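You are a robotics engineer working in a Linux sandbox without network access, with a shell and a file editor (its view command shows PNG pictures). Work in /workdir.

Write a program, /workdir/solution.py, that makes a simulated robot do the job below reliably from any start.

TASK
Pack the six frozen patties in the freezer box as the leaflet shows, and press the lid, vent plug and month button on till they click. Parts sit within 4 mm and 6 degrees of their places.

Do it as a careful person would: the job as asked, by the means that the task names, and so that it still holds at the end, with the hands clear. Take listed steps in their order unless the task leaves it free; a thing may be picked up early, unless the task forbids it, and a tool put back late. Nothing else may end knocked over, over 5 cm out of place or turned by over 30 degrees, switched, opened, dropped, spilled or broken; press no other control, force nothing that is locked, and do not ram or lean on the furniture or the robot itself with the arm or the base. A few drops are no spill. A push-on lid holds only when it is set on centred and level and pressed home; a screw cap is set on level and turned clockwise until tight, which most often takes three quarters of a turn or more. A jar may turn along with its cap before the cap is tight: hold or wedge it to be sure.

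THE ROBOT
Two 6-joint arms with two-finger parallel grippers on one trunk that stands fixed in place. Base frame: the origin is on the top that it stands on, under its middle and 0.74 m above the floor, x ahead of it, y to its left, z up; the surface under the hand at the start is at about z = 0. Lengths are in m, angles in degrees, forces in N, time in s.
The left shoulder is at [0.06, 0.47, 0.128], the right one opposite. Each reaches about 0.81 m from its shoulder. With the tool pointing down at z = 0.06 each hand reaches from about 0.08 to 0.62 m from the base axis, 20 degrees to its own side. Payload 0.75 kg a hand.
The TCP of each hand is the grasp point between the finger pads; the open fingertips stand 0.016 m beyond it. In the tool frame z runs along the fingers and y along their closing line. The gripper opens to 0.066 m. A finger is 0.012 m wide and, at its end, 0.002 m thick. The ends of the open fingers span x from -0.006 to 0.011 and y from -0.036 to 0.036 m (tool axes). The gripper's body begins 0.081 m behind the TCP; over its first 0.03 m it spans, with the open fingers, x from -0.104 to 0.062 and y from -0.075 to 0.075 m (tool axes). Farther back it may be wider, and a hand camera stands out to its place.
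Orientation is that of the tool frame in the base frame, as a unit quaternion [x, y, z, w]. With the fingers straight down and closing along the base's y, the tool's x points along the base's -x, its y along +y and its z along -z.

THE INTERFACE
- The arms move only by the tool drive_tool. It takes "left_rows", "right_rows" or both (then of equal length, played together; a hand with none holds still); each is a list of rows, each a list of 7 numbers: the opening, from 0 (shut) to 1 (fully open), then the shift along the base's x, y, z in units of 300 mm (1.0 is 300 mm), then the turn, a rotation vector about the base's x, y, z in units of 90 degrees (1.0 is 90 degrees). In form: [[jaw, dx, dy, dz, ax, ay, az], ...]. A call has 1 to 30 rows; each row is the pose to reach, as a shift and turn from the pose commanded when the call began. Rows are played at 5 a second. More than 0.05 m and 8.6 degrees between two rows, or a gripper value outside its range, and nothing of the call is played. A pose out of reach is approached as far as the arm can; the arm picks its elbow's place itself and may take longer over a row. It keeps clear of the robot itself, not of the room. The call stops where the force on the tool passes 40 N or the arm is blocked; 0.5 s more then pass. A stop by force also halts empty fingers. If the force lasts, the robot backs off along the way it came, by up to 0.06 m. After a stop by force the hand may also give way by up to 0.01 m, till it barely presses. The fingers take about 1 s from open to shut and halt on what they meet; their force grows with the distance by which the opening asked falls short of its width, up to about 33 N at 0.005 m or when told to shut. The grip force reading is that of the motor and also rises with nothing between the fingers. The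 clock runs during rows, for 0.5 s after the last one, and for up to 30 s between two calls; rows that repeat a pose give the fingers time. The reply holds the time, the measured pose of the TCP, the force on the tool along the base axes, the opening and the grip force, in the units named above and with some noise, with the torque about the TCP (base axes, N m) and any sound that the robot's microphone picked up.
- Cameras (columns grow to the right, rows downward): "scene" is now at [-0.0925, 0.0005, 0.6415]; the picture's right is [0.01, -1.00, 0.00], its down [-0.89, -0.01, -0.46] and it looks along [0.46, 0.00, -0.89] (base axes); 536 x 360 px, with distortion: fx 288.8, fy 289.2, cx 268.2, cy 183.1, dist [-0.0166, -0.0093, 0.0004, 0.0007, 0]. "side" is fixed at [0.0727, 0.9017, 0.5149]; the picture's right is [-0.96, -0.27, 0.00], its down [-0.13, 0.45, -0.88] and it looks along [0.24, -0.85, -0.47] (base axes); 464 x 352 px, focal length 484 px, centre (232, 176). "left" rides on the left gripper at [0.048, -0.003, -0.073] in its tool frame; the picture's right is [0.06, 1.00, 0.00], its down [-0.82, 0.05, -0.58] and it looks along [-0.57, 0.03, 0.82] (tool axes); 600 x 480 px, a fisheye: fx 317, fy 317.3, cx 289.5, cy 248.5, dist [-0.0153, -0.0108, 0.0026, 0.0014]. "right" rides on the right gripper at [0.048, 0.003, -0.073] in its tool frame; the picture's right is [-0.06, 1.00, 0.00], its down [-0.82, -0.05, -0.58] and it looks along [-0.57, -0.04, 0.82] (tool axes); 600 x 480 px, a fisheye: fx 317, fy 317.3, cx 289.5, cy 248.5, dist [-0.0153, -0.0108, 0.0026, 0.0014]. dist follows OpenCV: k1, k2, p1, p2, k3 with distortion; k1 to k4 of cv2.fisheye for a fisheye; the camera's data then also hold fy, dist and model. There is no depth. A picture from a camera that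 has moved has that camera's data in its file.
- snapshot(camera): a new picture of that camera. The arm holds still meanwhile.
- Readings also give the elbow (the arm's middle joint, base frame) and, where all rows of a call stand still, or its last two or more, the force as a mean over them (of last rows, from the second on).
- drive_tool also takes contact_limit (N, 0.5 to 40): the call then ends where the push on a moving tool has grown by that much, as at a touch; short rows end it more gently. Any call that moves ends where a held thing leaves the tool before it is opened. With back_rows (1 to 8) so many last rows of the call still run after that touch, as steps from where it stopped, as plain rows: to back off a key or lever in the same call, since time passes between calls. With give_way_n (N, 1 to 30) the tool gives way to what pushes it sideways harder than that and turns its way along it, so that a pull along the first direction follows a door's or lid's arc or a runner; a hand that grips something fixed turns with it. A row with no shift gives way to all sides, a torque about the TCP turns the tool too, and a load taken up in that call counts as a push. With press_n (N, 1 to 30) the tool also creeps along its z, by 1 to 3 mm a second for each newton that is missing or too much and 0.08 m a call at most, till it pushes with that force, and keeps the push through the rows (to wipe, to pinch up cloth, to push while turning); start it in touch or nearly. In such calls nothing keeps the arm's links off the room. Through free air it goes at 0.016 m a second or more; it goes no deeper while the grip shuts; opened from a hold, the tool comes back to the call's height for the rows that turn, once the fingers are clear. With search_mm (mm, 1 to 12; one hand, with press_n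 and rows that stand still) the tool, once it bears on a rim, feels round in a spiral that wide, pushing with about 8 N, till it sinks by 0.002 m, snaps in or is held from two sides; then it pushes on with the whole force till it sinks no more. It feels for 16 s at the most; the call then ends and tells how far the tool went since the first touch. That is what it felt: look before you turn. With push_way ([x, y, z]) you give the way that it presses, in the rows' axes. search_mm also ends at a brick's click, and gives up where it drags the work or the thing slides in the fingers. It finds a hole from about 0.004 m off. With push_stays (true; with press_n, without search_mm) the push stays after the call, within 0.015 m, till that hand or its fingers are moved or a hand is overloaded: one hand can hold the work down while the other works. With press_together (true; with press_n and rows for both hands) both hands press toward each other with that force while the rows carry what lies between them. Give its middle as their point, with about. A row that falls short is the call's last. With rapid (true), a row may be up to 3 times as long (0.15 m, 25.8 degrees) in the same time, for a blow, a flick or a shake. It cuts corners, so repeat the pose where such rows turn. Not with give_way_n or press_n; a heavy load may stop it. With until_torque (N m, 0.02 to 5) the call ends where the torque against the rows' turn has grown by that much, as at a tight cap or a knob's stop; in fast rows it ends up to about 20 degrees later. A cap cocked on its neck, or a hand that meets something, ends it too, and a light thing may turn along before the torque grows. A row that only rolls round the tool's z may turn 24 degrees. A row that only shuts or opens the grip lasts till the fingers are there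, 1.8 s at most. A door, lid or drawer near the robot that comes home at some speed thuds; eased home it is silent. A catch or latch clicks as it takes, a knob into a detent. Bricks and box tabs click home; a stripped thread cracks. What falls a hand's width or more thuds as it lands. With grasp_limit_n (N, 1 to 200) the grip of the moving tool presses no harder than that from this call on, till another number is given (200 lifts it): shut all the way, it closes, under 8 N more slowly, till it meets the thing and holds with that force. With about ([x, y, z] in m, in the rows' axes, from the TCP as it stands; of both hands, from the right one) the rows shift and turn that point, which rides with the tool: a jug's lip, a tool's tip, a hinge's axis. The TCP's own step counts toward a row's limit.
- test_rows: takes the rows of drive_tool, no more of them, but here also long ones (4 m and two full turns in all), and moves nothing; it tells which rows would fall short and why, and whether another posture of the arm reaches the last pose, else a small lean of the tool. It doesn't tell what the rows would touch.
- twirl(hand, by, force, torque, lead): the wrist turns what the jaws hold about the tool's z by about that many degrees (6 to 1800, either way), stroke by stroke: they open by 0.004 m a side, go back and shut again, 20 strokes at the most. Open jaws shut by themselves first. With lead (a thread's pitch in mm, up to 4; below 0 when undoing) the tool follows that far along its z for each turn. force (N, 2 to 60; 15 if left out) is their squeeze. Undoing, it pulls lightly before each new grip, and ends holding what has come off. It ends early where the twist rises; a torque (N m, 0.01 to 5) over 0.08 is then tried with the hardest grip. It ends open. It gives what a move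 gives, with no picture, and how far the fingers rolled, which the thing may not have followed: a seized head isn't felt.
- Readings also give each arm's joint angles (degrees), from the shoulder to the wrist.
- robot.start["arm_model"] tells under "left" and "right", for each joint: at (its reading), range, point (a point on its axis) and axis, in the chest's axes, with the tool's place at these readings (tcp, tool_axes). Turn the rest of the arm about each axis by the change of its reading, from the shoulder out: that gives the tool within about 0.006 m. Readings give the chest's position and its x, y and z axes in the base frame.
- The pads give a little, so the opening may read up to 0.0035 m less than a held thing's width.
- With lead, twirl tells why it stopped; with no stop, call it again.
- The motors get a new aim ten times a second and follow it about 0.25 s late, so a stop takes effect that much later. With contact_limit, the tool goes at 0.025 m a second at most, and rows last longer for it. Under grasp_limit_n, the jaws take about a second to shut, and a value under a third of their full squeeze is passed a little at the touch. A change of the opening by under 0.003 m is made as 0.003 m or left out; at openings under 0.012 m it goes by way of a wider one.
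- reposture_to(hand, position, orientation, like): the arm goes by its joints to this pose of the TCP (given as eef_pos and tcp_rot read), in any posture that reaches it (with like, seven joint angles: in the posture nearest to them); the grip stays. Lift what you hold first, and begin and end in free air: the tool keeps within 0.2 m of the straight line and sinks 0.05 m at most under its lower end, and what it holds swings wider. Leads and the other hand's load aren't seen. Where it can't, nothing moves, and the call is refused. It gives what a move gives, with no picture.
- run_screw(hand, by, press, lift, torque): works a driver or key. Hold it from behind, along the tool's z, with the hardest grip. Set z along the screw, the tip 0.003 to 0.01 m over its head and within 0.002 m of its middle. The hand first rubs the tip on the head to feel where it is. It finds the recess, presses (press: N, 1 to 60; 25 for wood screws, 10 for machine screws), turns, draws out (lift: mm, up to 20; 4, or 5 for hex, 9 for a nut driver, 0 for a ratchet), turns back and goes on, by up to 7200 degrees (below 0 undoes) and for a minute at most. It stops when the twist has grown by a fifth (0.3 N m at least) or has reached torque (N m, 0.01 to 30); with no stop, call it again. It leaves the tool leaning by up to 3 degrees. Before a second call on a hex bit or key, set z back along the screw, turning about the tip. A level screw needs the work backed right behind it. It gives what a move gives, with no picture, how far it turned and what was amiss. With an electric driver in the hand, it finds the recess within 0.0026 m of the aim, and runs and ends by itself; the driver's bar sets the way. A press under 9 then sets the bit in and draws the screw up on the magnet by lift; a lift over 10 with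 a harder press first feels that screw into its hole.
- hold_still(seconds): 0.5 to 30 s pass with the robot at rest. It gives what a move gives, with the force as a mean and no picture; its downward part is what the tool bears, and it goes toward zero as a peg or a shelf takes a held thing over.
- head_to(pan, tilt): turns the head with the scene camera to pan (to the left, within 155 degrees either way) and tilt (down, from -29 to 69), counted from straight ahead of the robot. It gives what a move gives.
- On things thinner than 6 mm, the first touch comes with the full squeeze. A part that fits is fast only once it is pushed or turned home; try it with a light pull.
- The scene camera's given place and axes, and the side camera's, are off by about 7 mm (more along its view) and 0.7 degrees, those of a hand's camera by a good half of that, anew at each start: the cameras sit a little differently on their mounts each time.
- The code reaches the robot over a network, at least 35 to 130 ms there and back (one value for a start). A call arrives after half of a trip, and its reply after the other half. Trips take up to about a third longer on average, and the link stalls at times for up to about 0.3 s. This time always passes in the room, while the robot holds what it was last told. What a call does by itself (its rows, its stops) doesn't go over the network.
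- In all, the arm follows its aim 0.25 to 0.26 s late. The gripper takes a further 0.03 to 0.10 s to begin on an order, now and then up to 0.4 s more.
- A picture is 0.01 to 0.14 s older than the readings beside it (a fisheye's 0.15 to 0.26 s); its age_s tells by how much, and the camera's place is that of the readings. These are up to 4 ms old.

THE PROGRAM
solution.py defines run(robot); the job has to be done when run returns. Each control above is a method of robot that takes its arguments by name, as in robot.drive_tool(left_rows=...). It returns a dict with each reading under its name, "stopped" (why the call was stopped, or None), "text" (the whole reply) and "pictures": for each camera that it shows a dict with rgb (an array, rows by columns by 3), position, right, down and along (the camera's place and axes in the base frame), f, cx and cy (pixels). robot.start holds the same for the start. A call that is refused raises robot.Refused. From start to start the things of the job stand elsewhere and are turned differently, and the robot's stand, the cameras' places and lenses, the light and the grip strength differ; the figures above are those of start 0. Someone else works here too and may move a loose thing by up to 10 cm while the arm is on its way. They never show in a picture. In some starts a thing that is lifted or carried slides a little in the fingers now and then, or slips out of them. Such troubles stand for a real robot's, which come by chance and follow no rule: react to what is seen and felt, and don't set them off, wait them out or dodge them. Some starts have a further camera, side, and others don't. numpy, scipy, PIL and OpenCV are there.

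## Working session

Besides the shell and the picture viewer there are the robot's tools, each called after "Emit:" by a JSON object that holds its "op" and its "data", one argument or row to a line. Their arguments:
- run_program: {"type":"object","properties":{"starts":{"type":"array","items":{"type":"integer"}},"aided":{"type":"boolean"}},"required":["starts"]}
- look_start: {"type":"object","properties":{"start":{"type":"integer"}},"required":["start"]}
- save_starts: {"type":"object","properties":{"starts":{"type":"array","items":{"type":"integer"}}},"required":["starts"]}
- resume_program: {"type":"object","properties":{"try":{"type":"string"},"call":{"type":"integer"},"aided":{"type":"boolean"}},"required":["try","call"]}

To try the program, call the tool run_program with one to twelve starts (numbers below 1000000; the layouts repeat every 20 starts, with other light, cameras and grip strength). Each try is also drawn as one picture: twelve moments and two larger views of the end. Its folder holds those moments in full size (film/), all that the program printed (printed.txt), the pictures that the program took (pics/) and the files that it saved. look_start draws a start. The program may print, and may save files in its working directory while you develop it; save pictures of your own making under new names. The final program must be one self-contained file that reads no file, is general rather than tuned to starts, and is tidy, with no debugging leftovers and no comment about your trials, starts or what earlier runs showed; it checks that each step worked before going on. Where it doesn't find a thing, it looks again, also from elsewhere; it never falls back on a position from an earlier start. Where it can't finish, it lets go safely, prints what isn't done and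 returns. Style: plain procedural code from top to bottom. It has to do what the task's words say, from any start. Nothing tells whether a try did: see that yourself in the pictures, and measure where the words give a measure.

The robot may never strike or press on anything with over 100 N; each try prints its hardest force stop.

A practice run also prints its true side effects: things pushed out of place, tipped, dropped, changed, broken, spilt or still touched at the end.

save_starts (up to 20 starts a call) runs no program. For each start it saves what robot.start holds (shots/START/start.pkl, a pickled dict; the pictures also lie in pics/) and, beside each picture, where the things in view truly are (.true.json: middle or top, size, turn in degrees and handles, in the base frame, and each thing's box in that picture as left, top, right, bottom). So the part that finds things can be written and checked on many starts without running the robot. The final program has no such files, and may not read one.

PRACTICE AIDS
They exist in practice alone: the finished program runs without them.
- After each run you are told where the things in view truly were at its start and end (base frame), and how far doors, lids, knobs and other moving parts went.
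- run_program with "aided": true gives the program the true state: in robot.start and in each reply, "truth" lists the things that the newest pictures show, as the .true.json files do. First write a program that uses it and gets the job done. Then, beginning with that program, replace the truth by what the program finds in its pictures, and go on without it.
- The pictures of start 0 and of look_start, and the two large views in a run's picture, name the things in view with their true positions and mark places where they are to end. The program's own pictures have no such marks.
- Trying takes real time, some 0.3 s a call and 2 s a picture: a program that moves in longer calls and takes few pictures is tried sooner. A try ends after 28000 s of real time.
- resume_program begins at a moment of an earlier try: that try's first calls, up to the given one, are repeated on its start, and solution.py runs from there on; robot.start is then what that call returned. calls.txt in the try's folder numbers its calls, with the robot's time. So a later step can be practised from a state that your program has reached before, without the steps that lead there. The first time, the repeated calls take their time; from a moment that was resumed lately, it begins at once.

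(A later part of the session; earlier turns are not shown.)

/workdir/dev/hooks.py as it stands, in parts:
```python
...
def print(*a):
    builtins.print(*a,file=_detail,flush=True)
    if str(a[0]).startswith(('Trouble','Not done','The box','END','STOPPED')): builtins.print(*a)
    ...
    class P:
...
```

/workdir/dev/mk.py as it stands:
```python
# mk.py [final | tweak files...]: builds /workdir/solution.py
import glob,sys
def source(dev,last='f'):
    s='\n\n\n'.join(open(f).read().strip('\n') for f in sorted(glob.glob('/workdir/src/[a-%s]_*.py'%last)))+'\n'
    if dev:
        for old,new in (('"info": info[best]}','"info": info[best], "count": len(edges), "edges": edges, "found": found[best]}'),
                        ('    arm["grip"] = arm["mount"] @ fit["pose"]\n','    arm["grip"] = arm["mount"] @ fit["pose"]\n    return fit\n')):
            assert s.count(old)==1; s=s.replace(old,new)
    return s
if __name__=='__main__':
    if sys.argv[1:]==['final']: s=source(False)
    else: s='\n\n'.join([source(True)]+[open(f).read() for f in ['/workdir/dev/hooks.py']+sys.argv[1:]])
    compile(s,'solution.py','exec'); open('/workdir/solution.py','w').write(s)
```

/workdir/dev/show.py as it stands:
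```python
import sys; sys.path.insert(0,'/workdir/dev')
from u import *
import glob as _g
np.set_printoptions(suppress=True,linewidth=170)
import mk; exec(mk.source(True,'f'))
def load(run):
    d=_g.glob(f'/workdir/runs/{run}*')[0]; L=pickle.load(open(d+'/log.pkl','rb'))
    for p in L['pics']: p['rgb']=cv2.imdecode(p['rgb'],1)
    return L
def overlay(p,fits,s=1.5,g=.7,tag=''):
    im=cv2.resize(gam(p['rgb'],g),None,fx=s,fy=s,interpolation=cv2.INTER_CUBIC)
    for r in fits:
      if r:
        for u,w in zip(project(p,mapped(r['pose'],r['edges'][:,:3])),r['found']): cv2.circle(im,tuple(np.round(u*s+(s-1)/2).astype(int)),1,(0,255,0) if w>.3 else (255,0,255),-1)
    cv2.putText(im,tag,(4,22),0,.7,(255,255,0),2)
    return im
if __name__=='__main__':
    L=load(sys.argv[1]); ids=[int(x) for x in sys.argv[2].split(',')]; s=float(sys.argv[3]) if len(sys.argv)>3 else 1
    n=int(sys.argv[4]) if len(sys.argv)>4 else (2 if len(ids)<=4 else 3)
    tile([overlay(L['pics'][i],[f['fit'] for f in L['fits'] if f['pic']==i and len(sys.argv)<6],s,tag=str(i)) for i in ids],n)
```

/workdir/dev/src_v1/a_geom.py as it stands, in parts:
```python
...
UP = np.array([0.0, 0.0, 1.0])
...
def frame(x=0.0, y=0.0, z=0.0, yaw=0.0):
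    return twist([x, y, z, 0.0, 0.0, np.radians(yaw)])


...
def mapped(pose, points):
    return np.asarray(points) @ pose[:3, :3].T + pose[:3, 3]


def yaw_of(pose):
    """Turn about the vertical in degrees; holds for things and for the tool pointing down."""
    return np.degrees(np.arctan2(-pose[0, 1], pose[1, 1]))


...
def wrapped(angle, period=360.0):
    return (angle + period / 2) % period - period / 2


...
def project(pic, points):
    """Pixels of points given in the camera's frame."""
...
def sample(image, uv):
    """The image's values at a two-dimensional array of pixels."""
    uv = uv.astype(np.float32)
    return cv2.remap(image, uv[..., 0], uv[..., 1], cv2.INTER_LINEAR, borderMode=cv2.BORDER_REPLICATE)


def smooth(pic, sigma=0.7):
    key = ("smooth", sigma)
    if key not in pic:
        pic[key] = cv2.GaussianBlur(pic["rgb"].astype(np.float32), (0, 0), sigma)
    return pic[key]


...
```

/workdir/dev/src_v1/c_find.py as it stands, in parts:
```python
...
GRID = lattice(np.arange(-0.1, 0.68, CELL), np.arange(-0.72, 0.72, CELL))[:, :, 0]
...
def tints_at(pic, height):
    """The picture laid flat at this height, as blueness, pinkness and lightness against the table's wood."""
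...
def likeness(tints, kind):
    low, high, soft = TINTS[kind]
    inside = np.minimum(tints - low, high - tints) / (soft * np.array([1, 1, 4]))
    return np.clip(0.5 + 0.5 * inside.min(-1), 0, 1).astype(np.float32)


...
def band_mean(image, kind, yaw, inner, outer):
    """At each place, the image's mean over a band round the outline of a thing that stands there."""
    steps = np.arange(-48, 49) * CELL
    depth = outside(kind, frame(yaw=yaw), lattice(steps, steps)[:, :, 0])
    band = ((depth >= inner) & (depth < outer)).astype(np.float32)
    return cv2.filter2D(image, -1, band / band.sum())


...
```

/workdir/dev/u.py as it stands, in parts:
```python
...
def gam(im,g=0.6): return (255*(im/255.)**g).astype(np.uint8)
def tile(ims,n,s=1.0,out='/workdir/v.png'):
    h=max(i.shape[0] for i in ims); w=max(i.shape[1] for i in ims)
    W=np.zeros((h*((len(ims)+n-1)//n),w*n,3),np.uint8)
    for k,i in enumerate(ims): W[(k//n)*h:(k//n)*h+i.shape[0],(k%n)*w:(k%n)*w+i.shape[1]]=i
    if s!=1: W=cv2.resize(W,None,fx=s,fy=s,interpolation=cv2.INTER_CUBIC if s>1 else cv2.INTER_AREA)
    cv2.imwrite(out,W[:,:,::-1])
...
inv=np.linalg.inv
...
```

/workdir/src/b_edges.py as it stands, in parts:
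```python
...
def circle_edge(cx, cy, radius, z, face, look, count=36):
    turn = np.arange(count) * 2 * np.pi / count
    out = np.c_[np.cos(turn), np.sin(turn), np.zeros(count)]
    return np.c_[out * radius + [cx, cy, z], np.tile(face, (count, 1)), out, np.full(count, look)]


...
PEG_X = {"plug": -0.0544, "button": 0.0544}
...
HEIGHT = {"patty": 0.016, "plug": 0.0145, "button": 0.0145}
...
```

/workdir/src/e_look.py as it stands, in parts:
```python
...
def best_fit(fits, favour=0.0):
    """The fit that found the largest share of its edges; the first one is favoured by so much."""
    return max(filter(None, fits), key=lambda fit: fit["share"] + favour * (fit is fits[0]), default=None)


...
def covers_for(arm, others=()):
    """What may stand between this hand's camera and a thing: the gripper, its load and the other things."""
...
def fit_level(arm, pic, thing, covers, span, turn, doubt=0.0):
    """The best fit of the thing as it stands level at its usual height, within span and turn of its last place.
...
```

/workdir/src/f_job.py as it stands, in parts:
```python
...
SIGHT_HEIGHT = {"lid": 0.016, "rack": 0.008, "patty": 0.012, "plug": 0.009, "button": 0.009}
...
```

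```bash
cd /workdir; cut -c1-190 runs/029_start119/detail.txt; grep -E "true \[\(|PLACE|Trouble|STOP|SOUND" runs/029_start101/detail.txt | cut -c1-170
```

```text
  fingers 0.98
  fingers 1.00
===== survey [20.2, 6] 
  [2] scene
  [3] box 0.95 n213 at [319.6  78.8  73. ] -84.6 moved [ -3.4 -14.3  -0.   -5.5] true [0.326, 0.088] z0.0 y99.0 t0
   > survey leaflet [0.542 0.106] lid[ 468 -260] rack[325 447] rack[463 447] rack[ 333 -270] patty[368 310] patty[268 310] patty[ 275 -133] patty[468 312] patty[ 375 -130] patty[ 475 -128] p
  [4] box 0.96 n214 at [321.5  78.4  73. ] -83.7 moved [ 1.9 -0.4 -0.   0.9] true [0.326, 0.088] z0.0 y99.0 t0
PLACE [0.14  0.245] -160.43151164114195
  [5] plug 0.95 n120 at [183.1 471.6   1.8] 0.0 moved [23.1  4.1 -0.2  0. ] true [0.178, 0.481] z0.0 y-46.0 t0
  [6] plug 1.00 n120 at [182.7 475.1   1.1] -0.0 moved [-0.4  3.5 -0.7 -0. ] true [0.178, 0.481] z0.0 y-46.0 t0
   > lower z 0.0209 miss [ 0.1  0.2 -0.5 -0.   0.1  0.1] F [0.7 0.3 5.1] 0.0005
   > grasp plug left yaw -0 wrist -2 lean 25 room 0.055 opening 0.0232 
  [7] held plug 0.98 n94 at [ 1.1 -0.  21.5] change [ 0.9 -0.  -0.1  0.  -0.1 -0. ]
   > lower z 0.0200 miss [-0.9 -0.4 -1.2  0.2  0.4 -0.1] F [-0.9 -0.5  7.4] 0.0012
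   > release opening 0.0351 
  [8] plug 0.65 n136 at [141.4 242.1   1.1] -160.4 moved [ 1.4 -2.9  0.1  0. ] true [0.145, 0.248] z0.0 y155.0 t0
  [9] plug 1.00 n129 at [140.4 244.9   1. ] -160.4 moved [-1.1  2.8 -0.1 -0. ] true [0.145, 0.248] z0.0 y155.0 t0
   > lower z 0.0196 miss [-0.6 -1.   0.  -0.2  0.1 -0.1] F [ 0.4 -0.2  3.7] -0.0
   > grasp plug left yaw -161 wrist -88 lean 36 room 0.096 opening 0.0232 
   > lower z 0.0257 miss [ 0.  -0.9  0.2 -0.1  0.1  0.1] F [0.5 0.  3. ] -0.0002
  [10] scene
   > release opening 0.0351 
  [13] scene
   true [([0.14, 0.249, 0.012], 112.0, 88)] believed [0.14  0.245] 20 1
  [14] plug 0.90 n102 at [136.6 245.    3. ] 18.3 moved [-3.4  0.   2.  -1.2] true [0.14, 0.249] z-0.005 y112.0 t88
  [15] plug 0.69 n183 at [137.3 246.9   2.2] 17.9 moved [ 0.7  1.9 -0.8 -0.4] true [0.14, 0.249] z-0.005 y112.0 t88
   > lower z 0.0224 miss [ 0.   0.1 -0.9 -0.1 -0.1  0.1] F [ 0.1 -1.1  3.9] 0.0009
   > grasp plug left yaw -162 wrist -88 lean 36 room 0.099 opening 0.0232 
   > lower z 0.0206 miss [-0.1  0.8 -0.1  0.1  0.1 -0.3] F [1.1 0.3 3.6] 0.0001
   > release opening 0.0354 
  [18] scene
   true [([0.142, 0.243, 0.007], 77.0, 180)] believed [0.14  0.245] 20 2
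  [19] plug 0.83 n181 at [138.6 239.3  -0.6] 19.6 moved [-1.4 -5.7 -1.6  0. ] true [0.142, 0.243] z0.0 y77.0 t180
  [20] plug 0.91 n172 at [140.6 238.7   1.1] 19.6 moved [ 2.1 -0.6  1.7  0. ] true [0.142, 0.243] z0.0 y77.0 t180
   > lower z 0.0198 miss [ 0.4 -0.2  0.4 -0.3 -0.3 -0.1] F [ 0.5 -1.4  4.6] -0.0004
   > grasp plug left yaw 20 wrist 88 lean 36 room 0.115 opening 0.0232 
   > lower z 0.0257 miss [ 0.3 -0.  -0.7  0.1 -0.3 -0.1] F [-0.7 -2.   4.7] 0.0007
   > release opening 0.0354 
  [23] scene
   true [([0.141, 0.251, 0.012], 112.0, 88)] believed [0.14  0.245] 20 1
  [24] plug 0.83 n101 at [138.8 248.9   3.2] 18.8 moved [-1.2  3.9  1.2 -0.8] true [0.141, 0.251] z-0.005 y112.0 t88
  [25] plug 0.87 n163 at [138.8 248.9   1.3] 19.5 moved [ 0.  -0.1 -1.9  0.7] true [0.141, 0.251] z-0.005 y112.0 t88
   > lower z 0.0215 miss [-0.7  0.3  0.3 -0.1 -0.1 -0.4] F [ 2.  -0.7  4.6] -0.0003
   > grasp plug left yaw 20 wrist 87 lean 36 room 0.105 opening 0.0235 
   > lower z 0.0206 miss [ 0.2  1.1 -1.3  0.3  0.3  0.2] F [-2.5 -0.8  9.8] 0.0013
   > release opening 0.0354 
  [28] scene
   true [([0.143, 0.248, 0.007], 148.0, 0)] believed [0.14  0.245] 20 0
  [29] plug 0.69 n137 at [139.9 244.8   1.2] 19.6 moved [-0.1 -0.2 -0.8 -0. ] true [0.143, 0.248] z0.0 y148.0 t0
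  [30] box 0.71 n235 at [342.7  81.9  73. ] -83.8 moved [21.3  3.4  0.  -0.1] true [0.326, 0.088] z0.0 y99.0 t0
PLACE [ 0.08 -0.17] -3.740593667261847
  [31] button 0.74 n136 at [  96.1 -272.3    1.6] 0.0 moved [16.1 12.7 -0.4  0. ] true [0.087, -0.269] z0.0 y-66.0 t0
  [32] button 0.88 n135 at [  92.7 -273.3    1.9] -0.0 moved [-3.4 -1.   0.3 -0. ] true [0.087, -0.269] z0.0 y-66.0 t0
   > lower z 0.0224 miss [-0.5  0.4 -0.4 -0.1  0.  -0. ] F [ 0.3 -0.6  4.2] 0.0004
   > grasp button right yaw 100 wrist 19 lean -0 room 0.074 opening 0.0351 
  [33] held button 0.79 n110 at [ 2.3  0.1 21.1] change [-0.5  0.1  1.4 -0.  -0.6  0. ]
   > lower z 0.0221 miss [-0.1 -0.3 -1.4  0.1  0.  -0.1] F [-0.7 -0.5  7.3] 0.0014
   > release opening 0.0470 
  [34] button 0.81 n134 at [  79.4 -173.1    2.2] -3.7 moved [-0.6 -3.1  1.2  0. ] true [0.071, -0.168] z0.0 y-171.0 t0
  [35] button 0.72 n120 at [  79.9 -170.2    3. ] -3.7 moved [0.5 2.9 0.8 0. ] true [0.071, -0.168] z0.0 y-171.0 t0
   > lower z 0.0217 miss [ 0.4  0.5  0.8  0.2 -0.2  0.1] F [-0.6 -1.3  1.9] -0.0008
   > grasp button right yaw -4 wrist -88 lean 36 room 0.099 opening 0.0348 
   > lower z 0.0317 miss [ 1.   0.2 -0.6  0.1 -0.2 -0.2] F [-0.3  1.2  6. ] 0.0006
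  [36] scene
   > release opening 0.0467 
  [39] scene
   true [([0.069, -0.164, 0.018], -93.0, 90)] believed [ 0.08 -0.17] 176 1
  [40] button 0.73 n99 at [  75.7 -168.3    2.3] 175.1 moved [-4.3  1.7  1.3 -1.2] true [0.069, -0.164] z-0.007 y-93.0 t90
  [41] button 0.68 n182 at [  76.2 -167.9    1.5] 175.1 moved [ 0.5  0.4 -0.8  0. ] true [0.069, -0.164] z-0.007 y-93.0 t90
   > lower z 0.0277 miss [ 0.1  0.8  0.   0.2 -0.1  0.2] F [0.7 0.6 4.6] -0.0
   > grasp button right yaw -5 wrist -90 lean 36 room 0.096 opening 0.0351 
   > lower z 0.0206 miss [-0.6  1.  -0.4  0.2  0.5  0.3] F [ 3.2 -8.1  6.1] 0.0004
   > release opening 0.0470 
  [44] scene
   true [] believed [ 0.08 -0.17] 176 2
  [45] button 0.90 n178 at [  79.1 -172.4    0.2] 176.4 moved [-0.9 -2.4 -0.8  0.2]
  [46] button 0.88 n168 at [  80.2 -171.9    2. ] 176.3 moved [ 1.2  0.5  1.8 -0. ]
   > lower z 0.0207 miss [ 1.3 -0.5 -0.5  0.1 -0.1  0.1] F [0.2 1.1 4.3] 0.0005
   > grasp button right yaw 176 wrist 87 lean 36 room 0.056 opening 0.0348 
   > lower z 0.0317 miss [-0.3 -0.7 -1.3  0.1 -0.3  0.4] F [-1.8 -4.6 12.3] 0.0013
   > release opening 0.0467 
  [49] scene
   true [([0.074, -0.17, 0.018], -92.0, 90)] believed [ 0.08 -0.17] 176 1
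  [50] button 0.78 n103 at [  82.3 -175.1    2.3] 177.7 moved [ 2.3 -5.1  0.3  1.5] true [0.074, -0.17] z-0.003 y-92.0 t90
  [51] button 0.67 n162 at [  82.9 -173.1    1.6] 177.7 moved [ 0.7  2.  -0.7 -0. ] true [0.074, -0.17] z-0.003 y-92.0 t90
   > lower z 0.0278 miss [-0.4  0.4  0.3  0.  -0.1 -0. ] F [-1.8  1.2  3.6] -0.0003
   > grasp button right yaw 177 wrist 90 lean 36 room 0.060 opening 0.0351 
   > lower z 0.0206 miss [-0.  -0.9 -1.   0.1 -0.1  0.1] F [-1.4 -6.7  6.3] 0.001
   > release opening 0.0470 
  [54] scene
   true [([0.07, -0.166, 0.007], -171.0, 0)] believed [ 0.08 -0.17] 176 0
  [55] button 0.78 n135 at [  79.4 -168.8    2.1] 176.3 moved [-0.6  1.2  0.1  0. ] true [0.07, -0.166] z0.0 y-171.0 t0
END [911.2, 379]
PLACE [0.08  0.185] -175.9485546917706
   true [([0.09, 0.191, 0.012], -83.0, 90)] believed [0.08  0.185] 4 1
   true [([0.09, 0.184, 0.007], -6.0, 180)] believed [0.08  0.185] 4 2
   true [([0.08, 0.185, 0.012], -85.0, 90)] believed [0.08  0.185] 4 1
   true [([0.08, 0.184, 0.007], -165.0, 0)] believed [0.08  0.185] 4 0
PLACE [ 0.08  -0.155] -3.5991659797726783
   true [([0.077, -0.151, 0.018], 85.0, 90)] believed [ 0.08  -0.155] 176 1
   true [([0.08, -0.154, 0.018], 87.0, 90)] believed [ 0.08  -0.155] 176 1
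   true [([0.076, -0.155, 0.007], 169.0, 0)] believed [ 0.08  -0.155] 176 0
```

View /workdir/runs/029_start101/film.png

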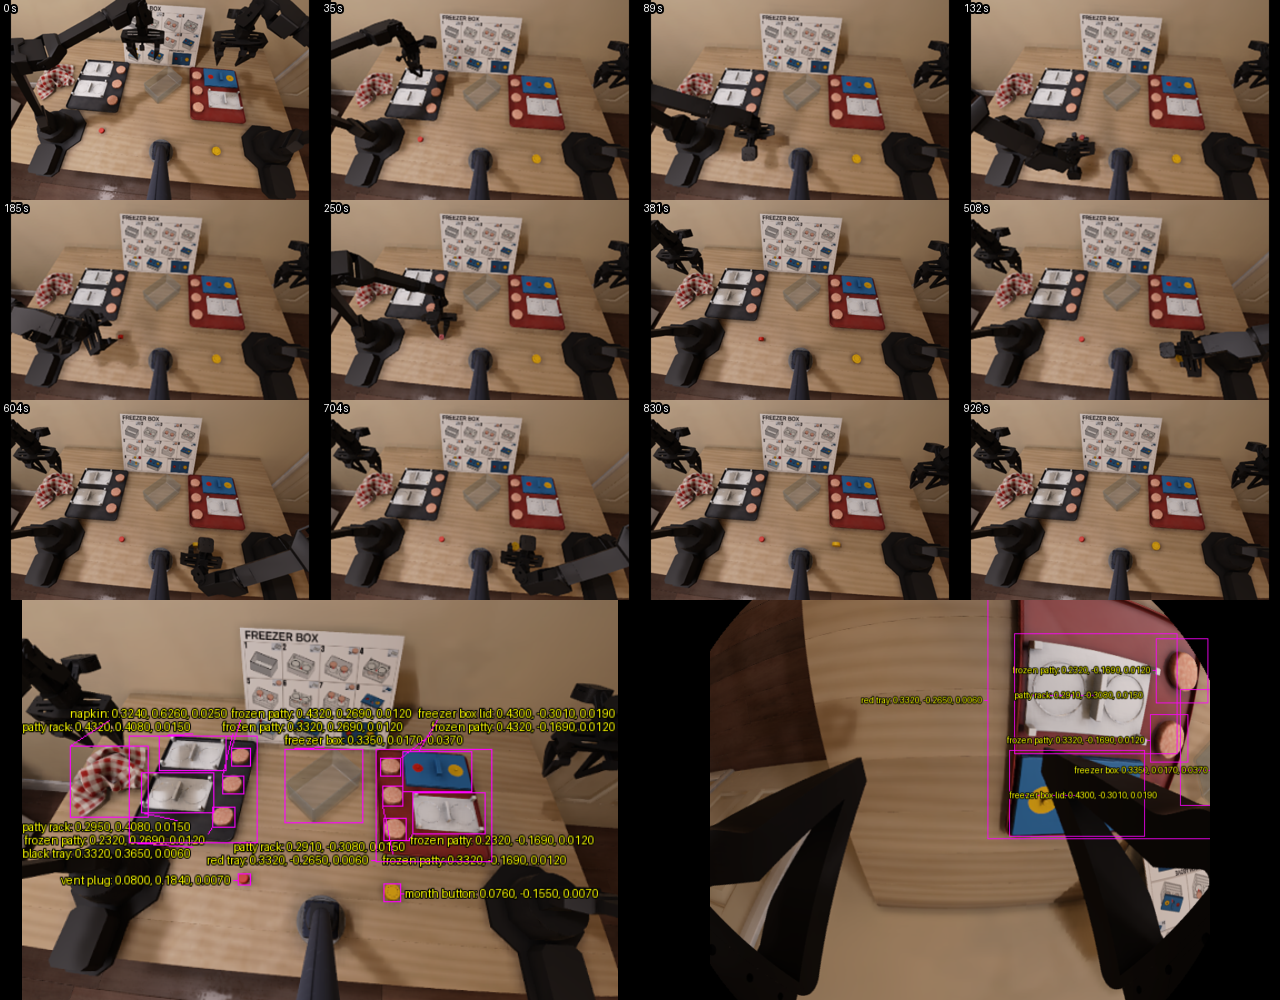

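```bash
cd /workdir && cat > dev/t21.py <<'E'
import sys; sys.path.insert(0,'/workdir/dev')
from show import *
ims=[]
for run in sys.argv[1:]:
    L=load(run)
    for i,t in L['head']:
        p=L['pics'][i]; k=t['kind']; tints=tints_at(p,SIGHT_HEIGHT[k]); own=likeness(tints,k)
        foreign=np.max([likeness(tints,o) for o in (k,'rack','lid','patty')],axis=0)
        sc=band_mean(own,k,0,-0.025,-0.002)*(1-band_mean(foreign,k,0,0.005,0.02))
        near=norm(GRID[...,:2]-t['pose'][:2,3],axis=-1)<0.04
        pk=np.unravel_index((sc*~near).argmax(),sc.shape)
        print(run,k,t['lie'],'%.2f'%sc[near].max(),'elsewhere %.2f'%sc[~near].max(),np.round(GRID[pk][:2],2))
    for i,t,a in L['extra']:
        if t['lie']:
            p=L['pics'][i]; c=np.clip(project(p,mapped(inv(p['cam']),t['pose'][:3,3]+0.01*UP)).astype(int),50,429)
            ims.append(cv2.resize(gam(p['rgb'][c[1]-50:c[1]+50,c[0]-50:c[0]+50],.8),None,fx=2.5,fy=2.5,interpolation=cv2.INTER_CUBIC))
tile(ims,6)
E
python3 dev/t21.py 029_start119 029_start101
```

```text
029_start119 plug 1 0.96 elsewhere 0.57 [ 0.23 -0.09]
029_start119 plug 2 0.94 elsewhere 0.58 [ 0.23 -0.09]
029_start119 plug 1 0.96 elsewhere 0.57 [ 0.23 -0.09]
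029_start119 plug 0 0.94 elsewhere 0.57 [ 0.23 -0.09]
029_start119 button 1 0.71 elsewhere 0.22 [ 0.48 -0.32]
029_start119 button 2 0.98 elsewhere 0.22 [ 0.48 -0.32]
029_start119 button 1 0.70 elsewhere 0.22 [ 0.48 -0.32]
029_start119 button 0 0.99 elsewhere 0.22 [ 0.48 -0.32]
029_start101 plug 1 0.95 elsewhere 0.60 [ 0.17 -0.13]
029_start101 plug 2 0.94 elsewhere 0.60 [ 0.17 -0.13]
029_start101 plug 1 0.90 elsewhere 0.60 [ 0.17 -0.13]
029_start101 plug 0 0.95 elsewhere 0.60 [ 0.17 -0.13]
029_start101 button 1 0.67 elsewhere 0.23 [ 0.42 -0.36]
029_start101 button 2 0.98 elsewhere 0.42 [ 0.05 -0.13]
029_start101 button 1 0.66 elsewhere 0.23 [ 0.42 -0.36]
029_start101 button 0 1.00 elsewhere 0.34 [ 0.05 -0.14]
```

View /workdir/v.png

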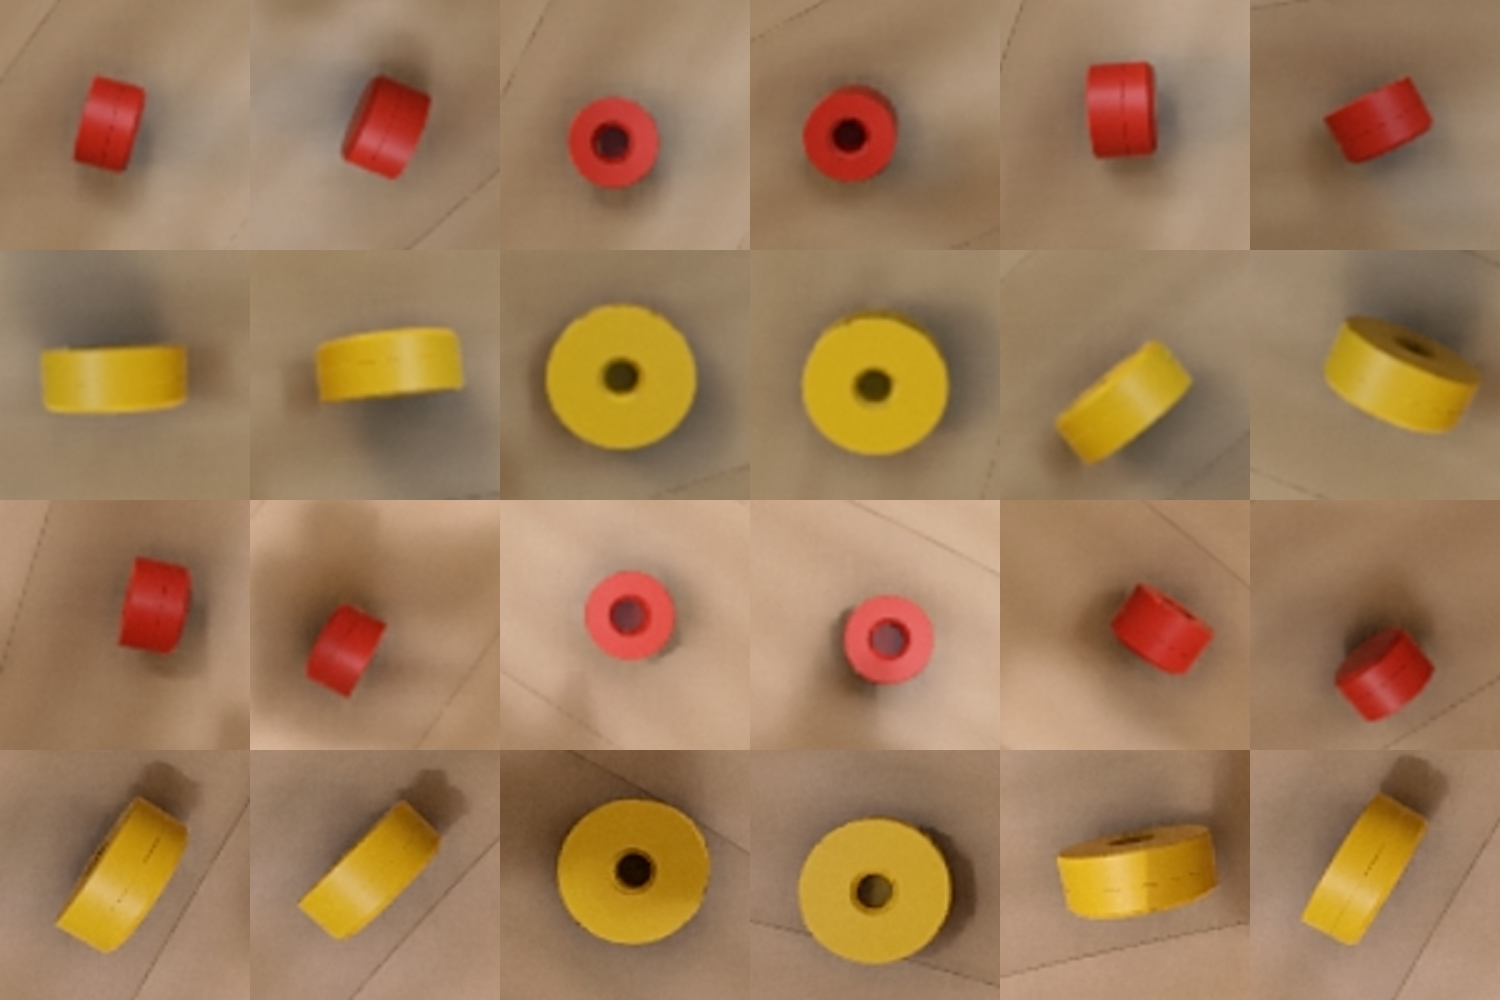

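```bash
cd /workdir && cat > dev/t22.py <<'E'
import sys; sys.path.insert(0,'/workdir/dev')
from show import *
import time
from multiprocessing import Pool
def judge(arm,p,t):
    t=dict(t); covers=covers_for(arm); arm['linked']=None; t0=time.time()
    flat=[fit_level(arm,p,dict(t,lie=l),covers,0.045,0) for l in (0,2)]
    side=[fit_level(arm,p,dict(t,lie=1,pose=t['pose']@frame(yaw=y)),covers,0.045,10) for y in range(0,360,30)]
    s=best_fit(side); f=best_fit(flat); sh=lambda f:f['share'] if f else 0
    ratio=np.nan
    if f:
        rings=[circle_edge(0,0,r,HEIGHT[t['kind']],UP,0)[:,:3] for r in (0.002,0.008)]
        v=np.median(sample(smooth(p),project(p,mapped(f['pose'],np.array(rings))))[...,0],axis=1); ratio=v[0]/v[1]
    return 'up %.2f down %.2f side %.2f  d %+.2f yaw off %4.0f ratio %.2f  %.1fs'%(sh(flat[0]),sh(flat[1]),sh(s),sh(s)-sh(f),wrapped(np.degrees(s['state'][16])-yaw_of(t['pose'])) if s else 0,ratio,time.time()-t0)
def work(run):
    try: L=load(run)
    except Exception: return []
    out=[]
    for i,t,a in L.get('extra',[]): out.append((t['lie'],t['kind'],run,i,judge(pickle.loads(a),L['pics'][i],t)))
    for f in L['fits']:
        if f['what'] in PEG_X and 'before' in f:
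            arm,t,span=pickle.loads(f['before'])[:3]
            if span==0.045 and 'rests at' in t:
                t.setdefault('lie',0); out.append((t['lie'],t['kind'],run,f['pic'],judge(arm,L['pics'][f['pic']],t)))
    return out
if __name__=='__main__':
    runs=[os.path.basename(d) for a in sys.argv[1:] for d in sorted(glob.glob('/workdir/runs/%s*'%a))]
    with Pool(4) as P: R=sum(P.map(work,runs),[])
    for r in sorted(R): print(*r)
E
nproc; OMP_NUM_THREADS=1 python3 dev/t22.py 029 028 027 025 024 023 2>&1 | cut -c1-130
```

```text
2
0 button 023_start123 97 up 0.74 down 0.77 side 0.45  d -0.32 yaw off  -69 ratio 1.00  4.7s
0 button 023_start125 95 up 0.89 down 0.76 side 0.31  d -0.57 yaw off  -25 ratio 1.00  5.1s
0 button 023_start127 90 up 0.90 down 0.77 side 0.41  d -0.49 yaw off  -43 ratio 0.96  5.2s
0 button 023_start129 97 up 0.87 down 0.77 side 0.35  d -0.52 yaw off  140 ratio 1.00  3.9s
0 button 023_start130 107 up 0.90 down 0.75 side 0.44  d -0.46 yaw off  -33 ratio 1.00  4.2s
0 button 023_start132 90 up 0.83 down 0.77 side 0.43  d -0.41 yaw off  -58 ratio 0.95  2.6s
0 button 024_start1000 102 up 0.85 down 0.75 side 0.44  d -0.41 yaw off  177 ratio 1.00  5.4s
0 button 024_start1001 90 up 0.80 down 0.64 side 0.39  d -0.41 yaw off  -39 ratio 1.00  5.4s
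0 button 024_start1002 87 up 0.74 down 0.71 side 0.40  d -0.34 yaw off -139 ratio 1.00  5.3s
0 button 024_start1013 98 up 0.85 down 0.70 side 0.47  d -0.39 yaw off  176 ratio 1.00  5.3s
0 button 024_start1014 91 up 0.87 down 0.78 side 0.40  d -0.47 yaw off -150 ratio 1.00  5.3s
0 button 024_start1015 104 up 0.85 down 0.77 side 0.38  d -0.47 yaw off  -64 ratio 1.00  5.3s
0 button 024_start1016 90 up 0.84 down 0.74 side 0.42  d -0.42 yaw off  -65 ratio 0.98  5.4s
0 button 024_start1017 90 up 0.79 down 0.75 side 0.45  d -0.33 yaw off  -63 ratio 1.00  5.0s
0 button 024_start1018 89 up 0.82 down 0.76 side 0.40  d -0.42 yaw off  149 ratio 1.00  5.3s
0 button 024_start1019 97 up 0.84 down 0.74 side 0.39  d -0.45 yaw off -155 ratio 1.01  4.8s
0 button 025_start1023 107 up 0.80 down 0.78 side 0.46  d -0.34 yaw off  -96 ratio 1.00  5.6s
0 button 025_start1024 92 up 0.86 down 0.75 side 0.34  d -0.51 yaw off -107 ratio 1.00  5.2s
0 button 025_start1025 95 up 0.84 down 0.78 side 0.36  d -0.48 yaw off  149 ratio 1.00  5.5s
0 button 025_start1026 96 up 0.76 down 0.73 side 0.34  d -0.42 yaw off  -84 ratio 1.00  5.0s
0 button 025_start1027 92 up 0.78 down 0.69 side 0.35  d -0.43 yaw off  -90 ratio 1.00  5.2s
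0 button 025_start1028 95 up 0.77 down 0.77 side 0.47  d -0.30 yaw off -141 ratio 0.99  5.2s
0 button 025_start1029 90 up 0.64 down 0.66 side 0.36  d -0.30 yaw off  157 ratio 1.01  5.2s
0 button 025_start1030 98 up 0.81 down 0.64 side 0.35  d -0.46 yaw off  -52 ratio 1.00  5.3s
0 button 025_start1031 89 up 0.72 down 0.62 side 0.40  d -0.32 yaw off  -92 ratio 1.00  5.5s
0 button 025_start1032 95 up 0.77 down 0.75 side 0.39  d -0.38 yaw off -114 ratio 0.97  5.3s
0 button 027_start2019 101 up 0.85 down 0.72 side 0.37  d -0.48 yaw off  -41 ratio 1.00  5.4s
0 button 029_start101 31 up 0.88 down 0.74 side 0.41  d -0.47 yaw off -147 ratio 1.00  2.6s
0 button 029_start101 34 up 0.77 down 0.71 side 0.39  d -0.38 yaw off    1 ratio 0.99  2.6s
0 button 029_start101 52 up 0.83 down 0.77 side 0.45  d -0.38 yaw off  124 ratio 1.00  5.4s
0 button 029_start101 53 up 0.77 down 0.75 side 0.39  d -0.38 yaw off   54 ratio 1.00  5.2s
0 button 029_start101 55 up 0.78 down 0.72 side 0.42  d -0.37 yaw off   39 ratio 0.99  2.6s
0 button 029_start119 31 up 0.74 down 0.68 side 0.47  d -0.28 yaw off -108 ratio 1.00  2.4s
0 button 029_start119 34 up 0.81 down 0.74 side 0.39  d -0.42 yaw off  -55 ratio 0.99  2.5s
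0 button 029_start119 52 up 0.78 down 0.78 side 0.40  d -0.38 yaw off -112 ratio 1.00  2.4s
0 button 029_start119 53 up 0.90 down 0.74 side 0.44  d -0.46 yaw off  -33 ratio 1.00  2.4s
0 button 029_start119 55 up 0.78 down 0.73 side 0.41  d -0.37 yaw off  145 ratio 1.00  2.5s
0 plug 023_start123 89 up 0.77 down 0.75 side 0.50  d -0.26 yaw off   85 ratio 1.00  5.3s
0 plug 023_start125 87 up 0.92 down 0.75 side 0.50  d -0.42 yaw off -120 ratio 1.06  4.7s
0 plug 023_start127 82 up 0.59 down 0.66 side 0.43  d -0.23 yaw off   67 ratio 0.99  4.7s
0 plug 023_start129 89 up 0.81 down 0.77 side 0.47  d -0.34 yaw off   96 ratio 1.00  4.2s
0 plug 023_start130 99 up 0.80 down 0.74 side 0.44  d -0.36 yaw off  118 ratio 1.00  4.8s
0 plug 023_start132 82 up 0.65 down 0.68 side 0.42  d -0.26 yaw off  126 ratio 1.00  3.7s
0 plug 024_start1000 94 up 0.69 down 0.73 side 0.48  d -0.25 yaw off   80 ratio 1.00  5.3s
0 plug 024_start1001 82 up 0.72 down 0.78 side 0.51  d -0.27 yaw off   52 ratio 1.00  5.4s
0 plug 024_start1002 79 up 0.79 down 0.77 side 0.41  d -0.38 yaw off   62 ratio 1.01  5.5s
0 plug 024_start1013 90 up 0.95 down 0.76 side 0.44  d -0.51 yaw off -177 ratio 1.00  5.5s
0 plug 024_start1014 83 up 0.89 down 0.76 side 0.46  d -0.44 yaw off   85 ratio 0.99  5.4s
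0 plug 024_start1015 96 up 0.80 down 0.77 side 0.50  d -0.30 yaw off  122 ratio 0.99  5.2s
0 plug 024_start1016 82 up 0.58 down 0.67 side 0.45  d -0.22 yaw off   66 ratio 1.01  5.3s
0 plug 024_start1017 82 up 0.74 down 0.72 side 0.48  d -0.25 yaw off -128 ratio 1.01  5.4s
0 plug 024_start1018 81 up 0.71 down 0.69 side 0.45  d -0.26 yaw off   61 ratio 1.00  5.1s
0 plug 024_start1019 89 up 1.00 down 0.57 side 0.47  d -0.53 yaw off  -85 ratio 1.00  5.5s
0 plug 025_start1023 99 up 0.77 down 0.72 side 0.42  d -0.35 yaw off  129 ratio 1.00  5.6s
0 plug 025_start1024 84 up 0.74 down 0.74 side 0.41  d -0.33 yaw off   57 ratio 1.00  5.5s
0 plug 025_start1025 87 up 0.81 down 0.77 side 0.44  d -0.37 yaw off  121 ratio 0.99  5.5s
0 plug 025_start1026 83 up 0.82 down 0.71 side 0.49  d -0.33 yaw off  173 ratio 1.00  6.2s
0 plug 025_start1026 88 up 0.76 down 0.78 side 0.50  d -0.28 yaw off   78 ratio 1.00  5.4s
0 plug 025_start1027 84 up 0.75 down 0.78 side 0.41  d -0.37 yaw off   58 ratio 1.00  5.2s
0 plug 025_start1028 87 up 0.61 down 0.65 side 0.48  d -0.17 yaw off   81 ratio 1.01  5.3s
0 plug 025_start1029 82 up 0.87 down 0.77 side 0.47  d -0.40 yaw off  100 ratio 1.00  5.0s
0 plug 025_start1030 90 up 0.76 down 0.76 side 0.44  d -0.33 yaw off -114 ratio 1.00  5.2s
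0 plug 025_start1031 81 up 0.74 down 0.76 side 0.50  d -0.26 yaw off  177 ratio 1.00  5.3s
0 plug 025_start1032 87 up 0.59 down 0.68 side 0.50  d -0.18 yaw off  118 ratio 1.00  5.2s
0 plug 027_start2019 93 up 0.98 down 0.74 side 0.48  d -0.50 yaw off  123 ratio 1.00  5.4s
0 plug 028_start2019 4 up 0.73 down 1.00 side 0.46  d -0.54 yaw off -158 ratio 0.53  6.3s
0 plug 029_start101 5 up 0.74 down 0.77 side 0.42  d -0.35 yaw off   56 ratio 0.99  4.7s
0 plug 029_start101 8 up 0.68 down 0.72 side 0.46  d -0.26 yaw off -161 ratio 1.00  5.2s
0 plug 029_start101 26 up 0.72 down 0.75 side 0.48  d -0.27 yaw off  116 ratio 1.00  5.5s
0 plug 029_start101 27 up 0.92 down 0.71 side 0.46  d -0.46 yaw off   38 ratio 1.00  5.6s
0 plug 029_start101 29 up 0.74 down 0.72 side 0.46  d -0.28 yaw off   33 ratio 1.00  2.6s
0 plug 029_start119 5 up 0.95 down 0.61 side 0.50  d -0.45 yaw off -173 ratio 1.00  2.6s
0 plug 029_start119 8 up 0.65 down 0.71 side 0.41  d -0.29 yaw off -117 ratio 0.99  2.5s
0 plug 029_start119 26 up 0.92 down 0.68 side 0.44  d -0.48 yaw off -113 ratio 1.00  2.7s
0 plug 029_start119 27 up 0.88 down 0.75 side 0.47  d -0.40 yaw off  -61 ratio 1.00  2.6s
0 plug 029_start119 29 up 0.69 down 0.70 side 0.42  d -0.27 yaw off   80 ratio 1.00  2.5s
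1 button 029_start101 37 up 0.27 down 0.30 side 0.73  d +0.43 yaw off   -4 ratio 1.07  5.3s
1 button 029_start101 38 up 0.26 down 0.22 side 0.79  d +0.54 yaw off   -4 ratio 0.95  5.0s
1 button 029_start101 40 up 0.32 down 0.27 side 0.84  d +0.51 yaw off   -3 ratio 0.94  2.7s
1 button 029_start101 47 up 0.33 down 0.23 side 0.74  d +0.41 yaw off    0 ratio 1.20  5.3s
1 button 029_start101 48 up 0.28 down 0.22 side 0.77  d +0.49 yaw off   -2 ratio 0.95  5.5s
1 button 029_start101 50 up 0.35 down 0.26 side 0.78  d +0.43 yaw off   -0 ratio 1.05  2.6s
1 button 029_start119 37 up 0.28 down 0.22 side 0.83  d +0.54 yaw off   -2 ratio 1.03  2.6s
1 button 029_start119 38 up 0.28 down 0.20 side 0.79  d +0.51 yaw off   -1 ratio 1.03  2.6s
1 button 029_start119 40 up 0.27 down 0.25 side 0.79  d +0.51 yaw off  172 ratio 1.02  2.4s
1 button 029_start119 47 up 0.26 down 0.23 side 0.88  d +0.62 yaw off    0 ratio 1.03  2.5s
1 button 029_start119 48 up 0.37 down 0.29 side 0.79  d +0.42 yaw off   -1 ratio 0.92  2.5s
1 button 029_start119 50 up 0.27 down 0.26 side 0.73  d +0.46 yaw off   -2 ratio 0.97  2.5s
1 plug 029_start101 11 up 0.40 down 0.33 side 0.72  d +0.32 yaw off -177 ratio 1.16  5.1s
1 plug 029_start101 12 up 0.48 down 0.42 side 0.78  d +0.30 yaw off -180 ratio 1.21  6.1s
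1 plug 029_start101 14 up 0.35 down 0.30 side 0.79  d +0.45 yaw off    8 ratio 1.14  4.3s
1 plug 029_start101 21 up 0.50 down 0.45 side 0.80  d +0.30 yaw off  176 ratio 1.13  5.3s
1 plug 029_start101 22 up 0.50 down 0.50 side 0.80  d +0.30 yaw off   -1 ratio 1.16  5.3s
1 plug 029_start101 24 up 0.41 down 0.30 side 0.91  d +0.50 yaw off   -0 ratio 1.17  3.7s
1 plug 029_start119 11 up 0.34 down 0.36 side 0.98  d +0.62 yaw off   -0 ratio 1.22  2.8s
1 plug 029_start119 12 up 0.47 down 0.36 side 0.82  d +0.35 yaw off    0 ratio 1.23  2.5s
1 plug 029_start119 14 up 0.34 down 0.31 side 0.90  d +0.56 yaw off   -1 ratio 1.18  2.5s
1 plug 029_start119 21 up 0.42 down 0.39 side 0.83  d +0.41 yaw off   -0 ratio 1.25  2.6s
1 plug 029_start119 22 up 0.35 down 0.39 side 0.79  d +0.40 yaw off  179 ratio 1.14  2.6s
1 plug 029_start119 24 up 0.47 down 0.31 side 0.84  d +0.37 yaw off  179 ratio 1.16  2.5s
2 button 029_start101 42 up 0.74 down 0.88 side 0.34  d -0.53 yaw off   63 ratio 0.12  5.2s
2 button 029_start101 43 up 0.75 down 0.89 side 0.33  d -0.56 yaw off  -52 ratio 0.33  5.6s
2 button 029_start101 45 up 0.66 down 0.85 side 0.34  d -0.51 yaw off   51 ratio 0.25  2.6s
2 button 029_start119 42 up 0.73 down 0.86 side 0.29  d -0.57 yaw off  176 ratio 0.25  2.5s
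2 button 029_start119 43 up 0.60 down 0.76 side 0.39  d -0.37 yaw off  -84 ratio 0.26  2.5s
2 button 029_start119 45 up 0.71 down 0.90 side 0.31  d -0.59 yaw off   90 ratio 0.23  2.5s
2 plug 029_start101 16 up 0.66 down 1.00 side 0.42  d -0.58 yaw off   10 ratio 0.44  5.8s
2 plug 029_start101 17 up 0.71 down 0.98 side 0.43  d -0.55 yaw off  -63 ratio 0.51  5.4s
2 plug 029_start101 19 up 0.69 down 0.87 side 0.43  d -0.44 yaw off -171 ratio 0.19  3.8s
2 plug 029_start119 16 up 0.68 down 1.00 side 0.45  d -0.55 yaw off  156 ratio 0.24  2.6s
2 plug 029_start119 17 up 0.67 down 0.81 side 0.51  d -0.30 yaw off  109 ratio 0.20  2.5s
2 plug 029_start119 19 up 0.67 down 0.83 side 0.47  d -0.36 yaw off   53 ratio 0.28  2.5s
```

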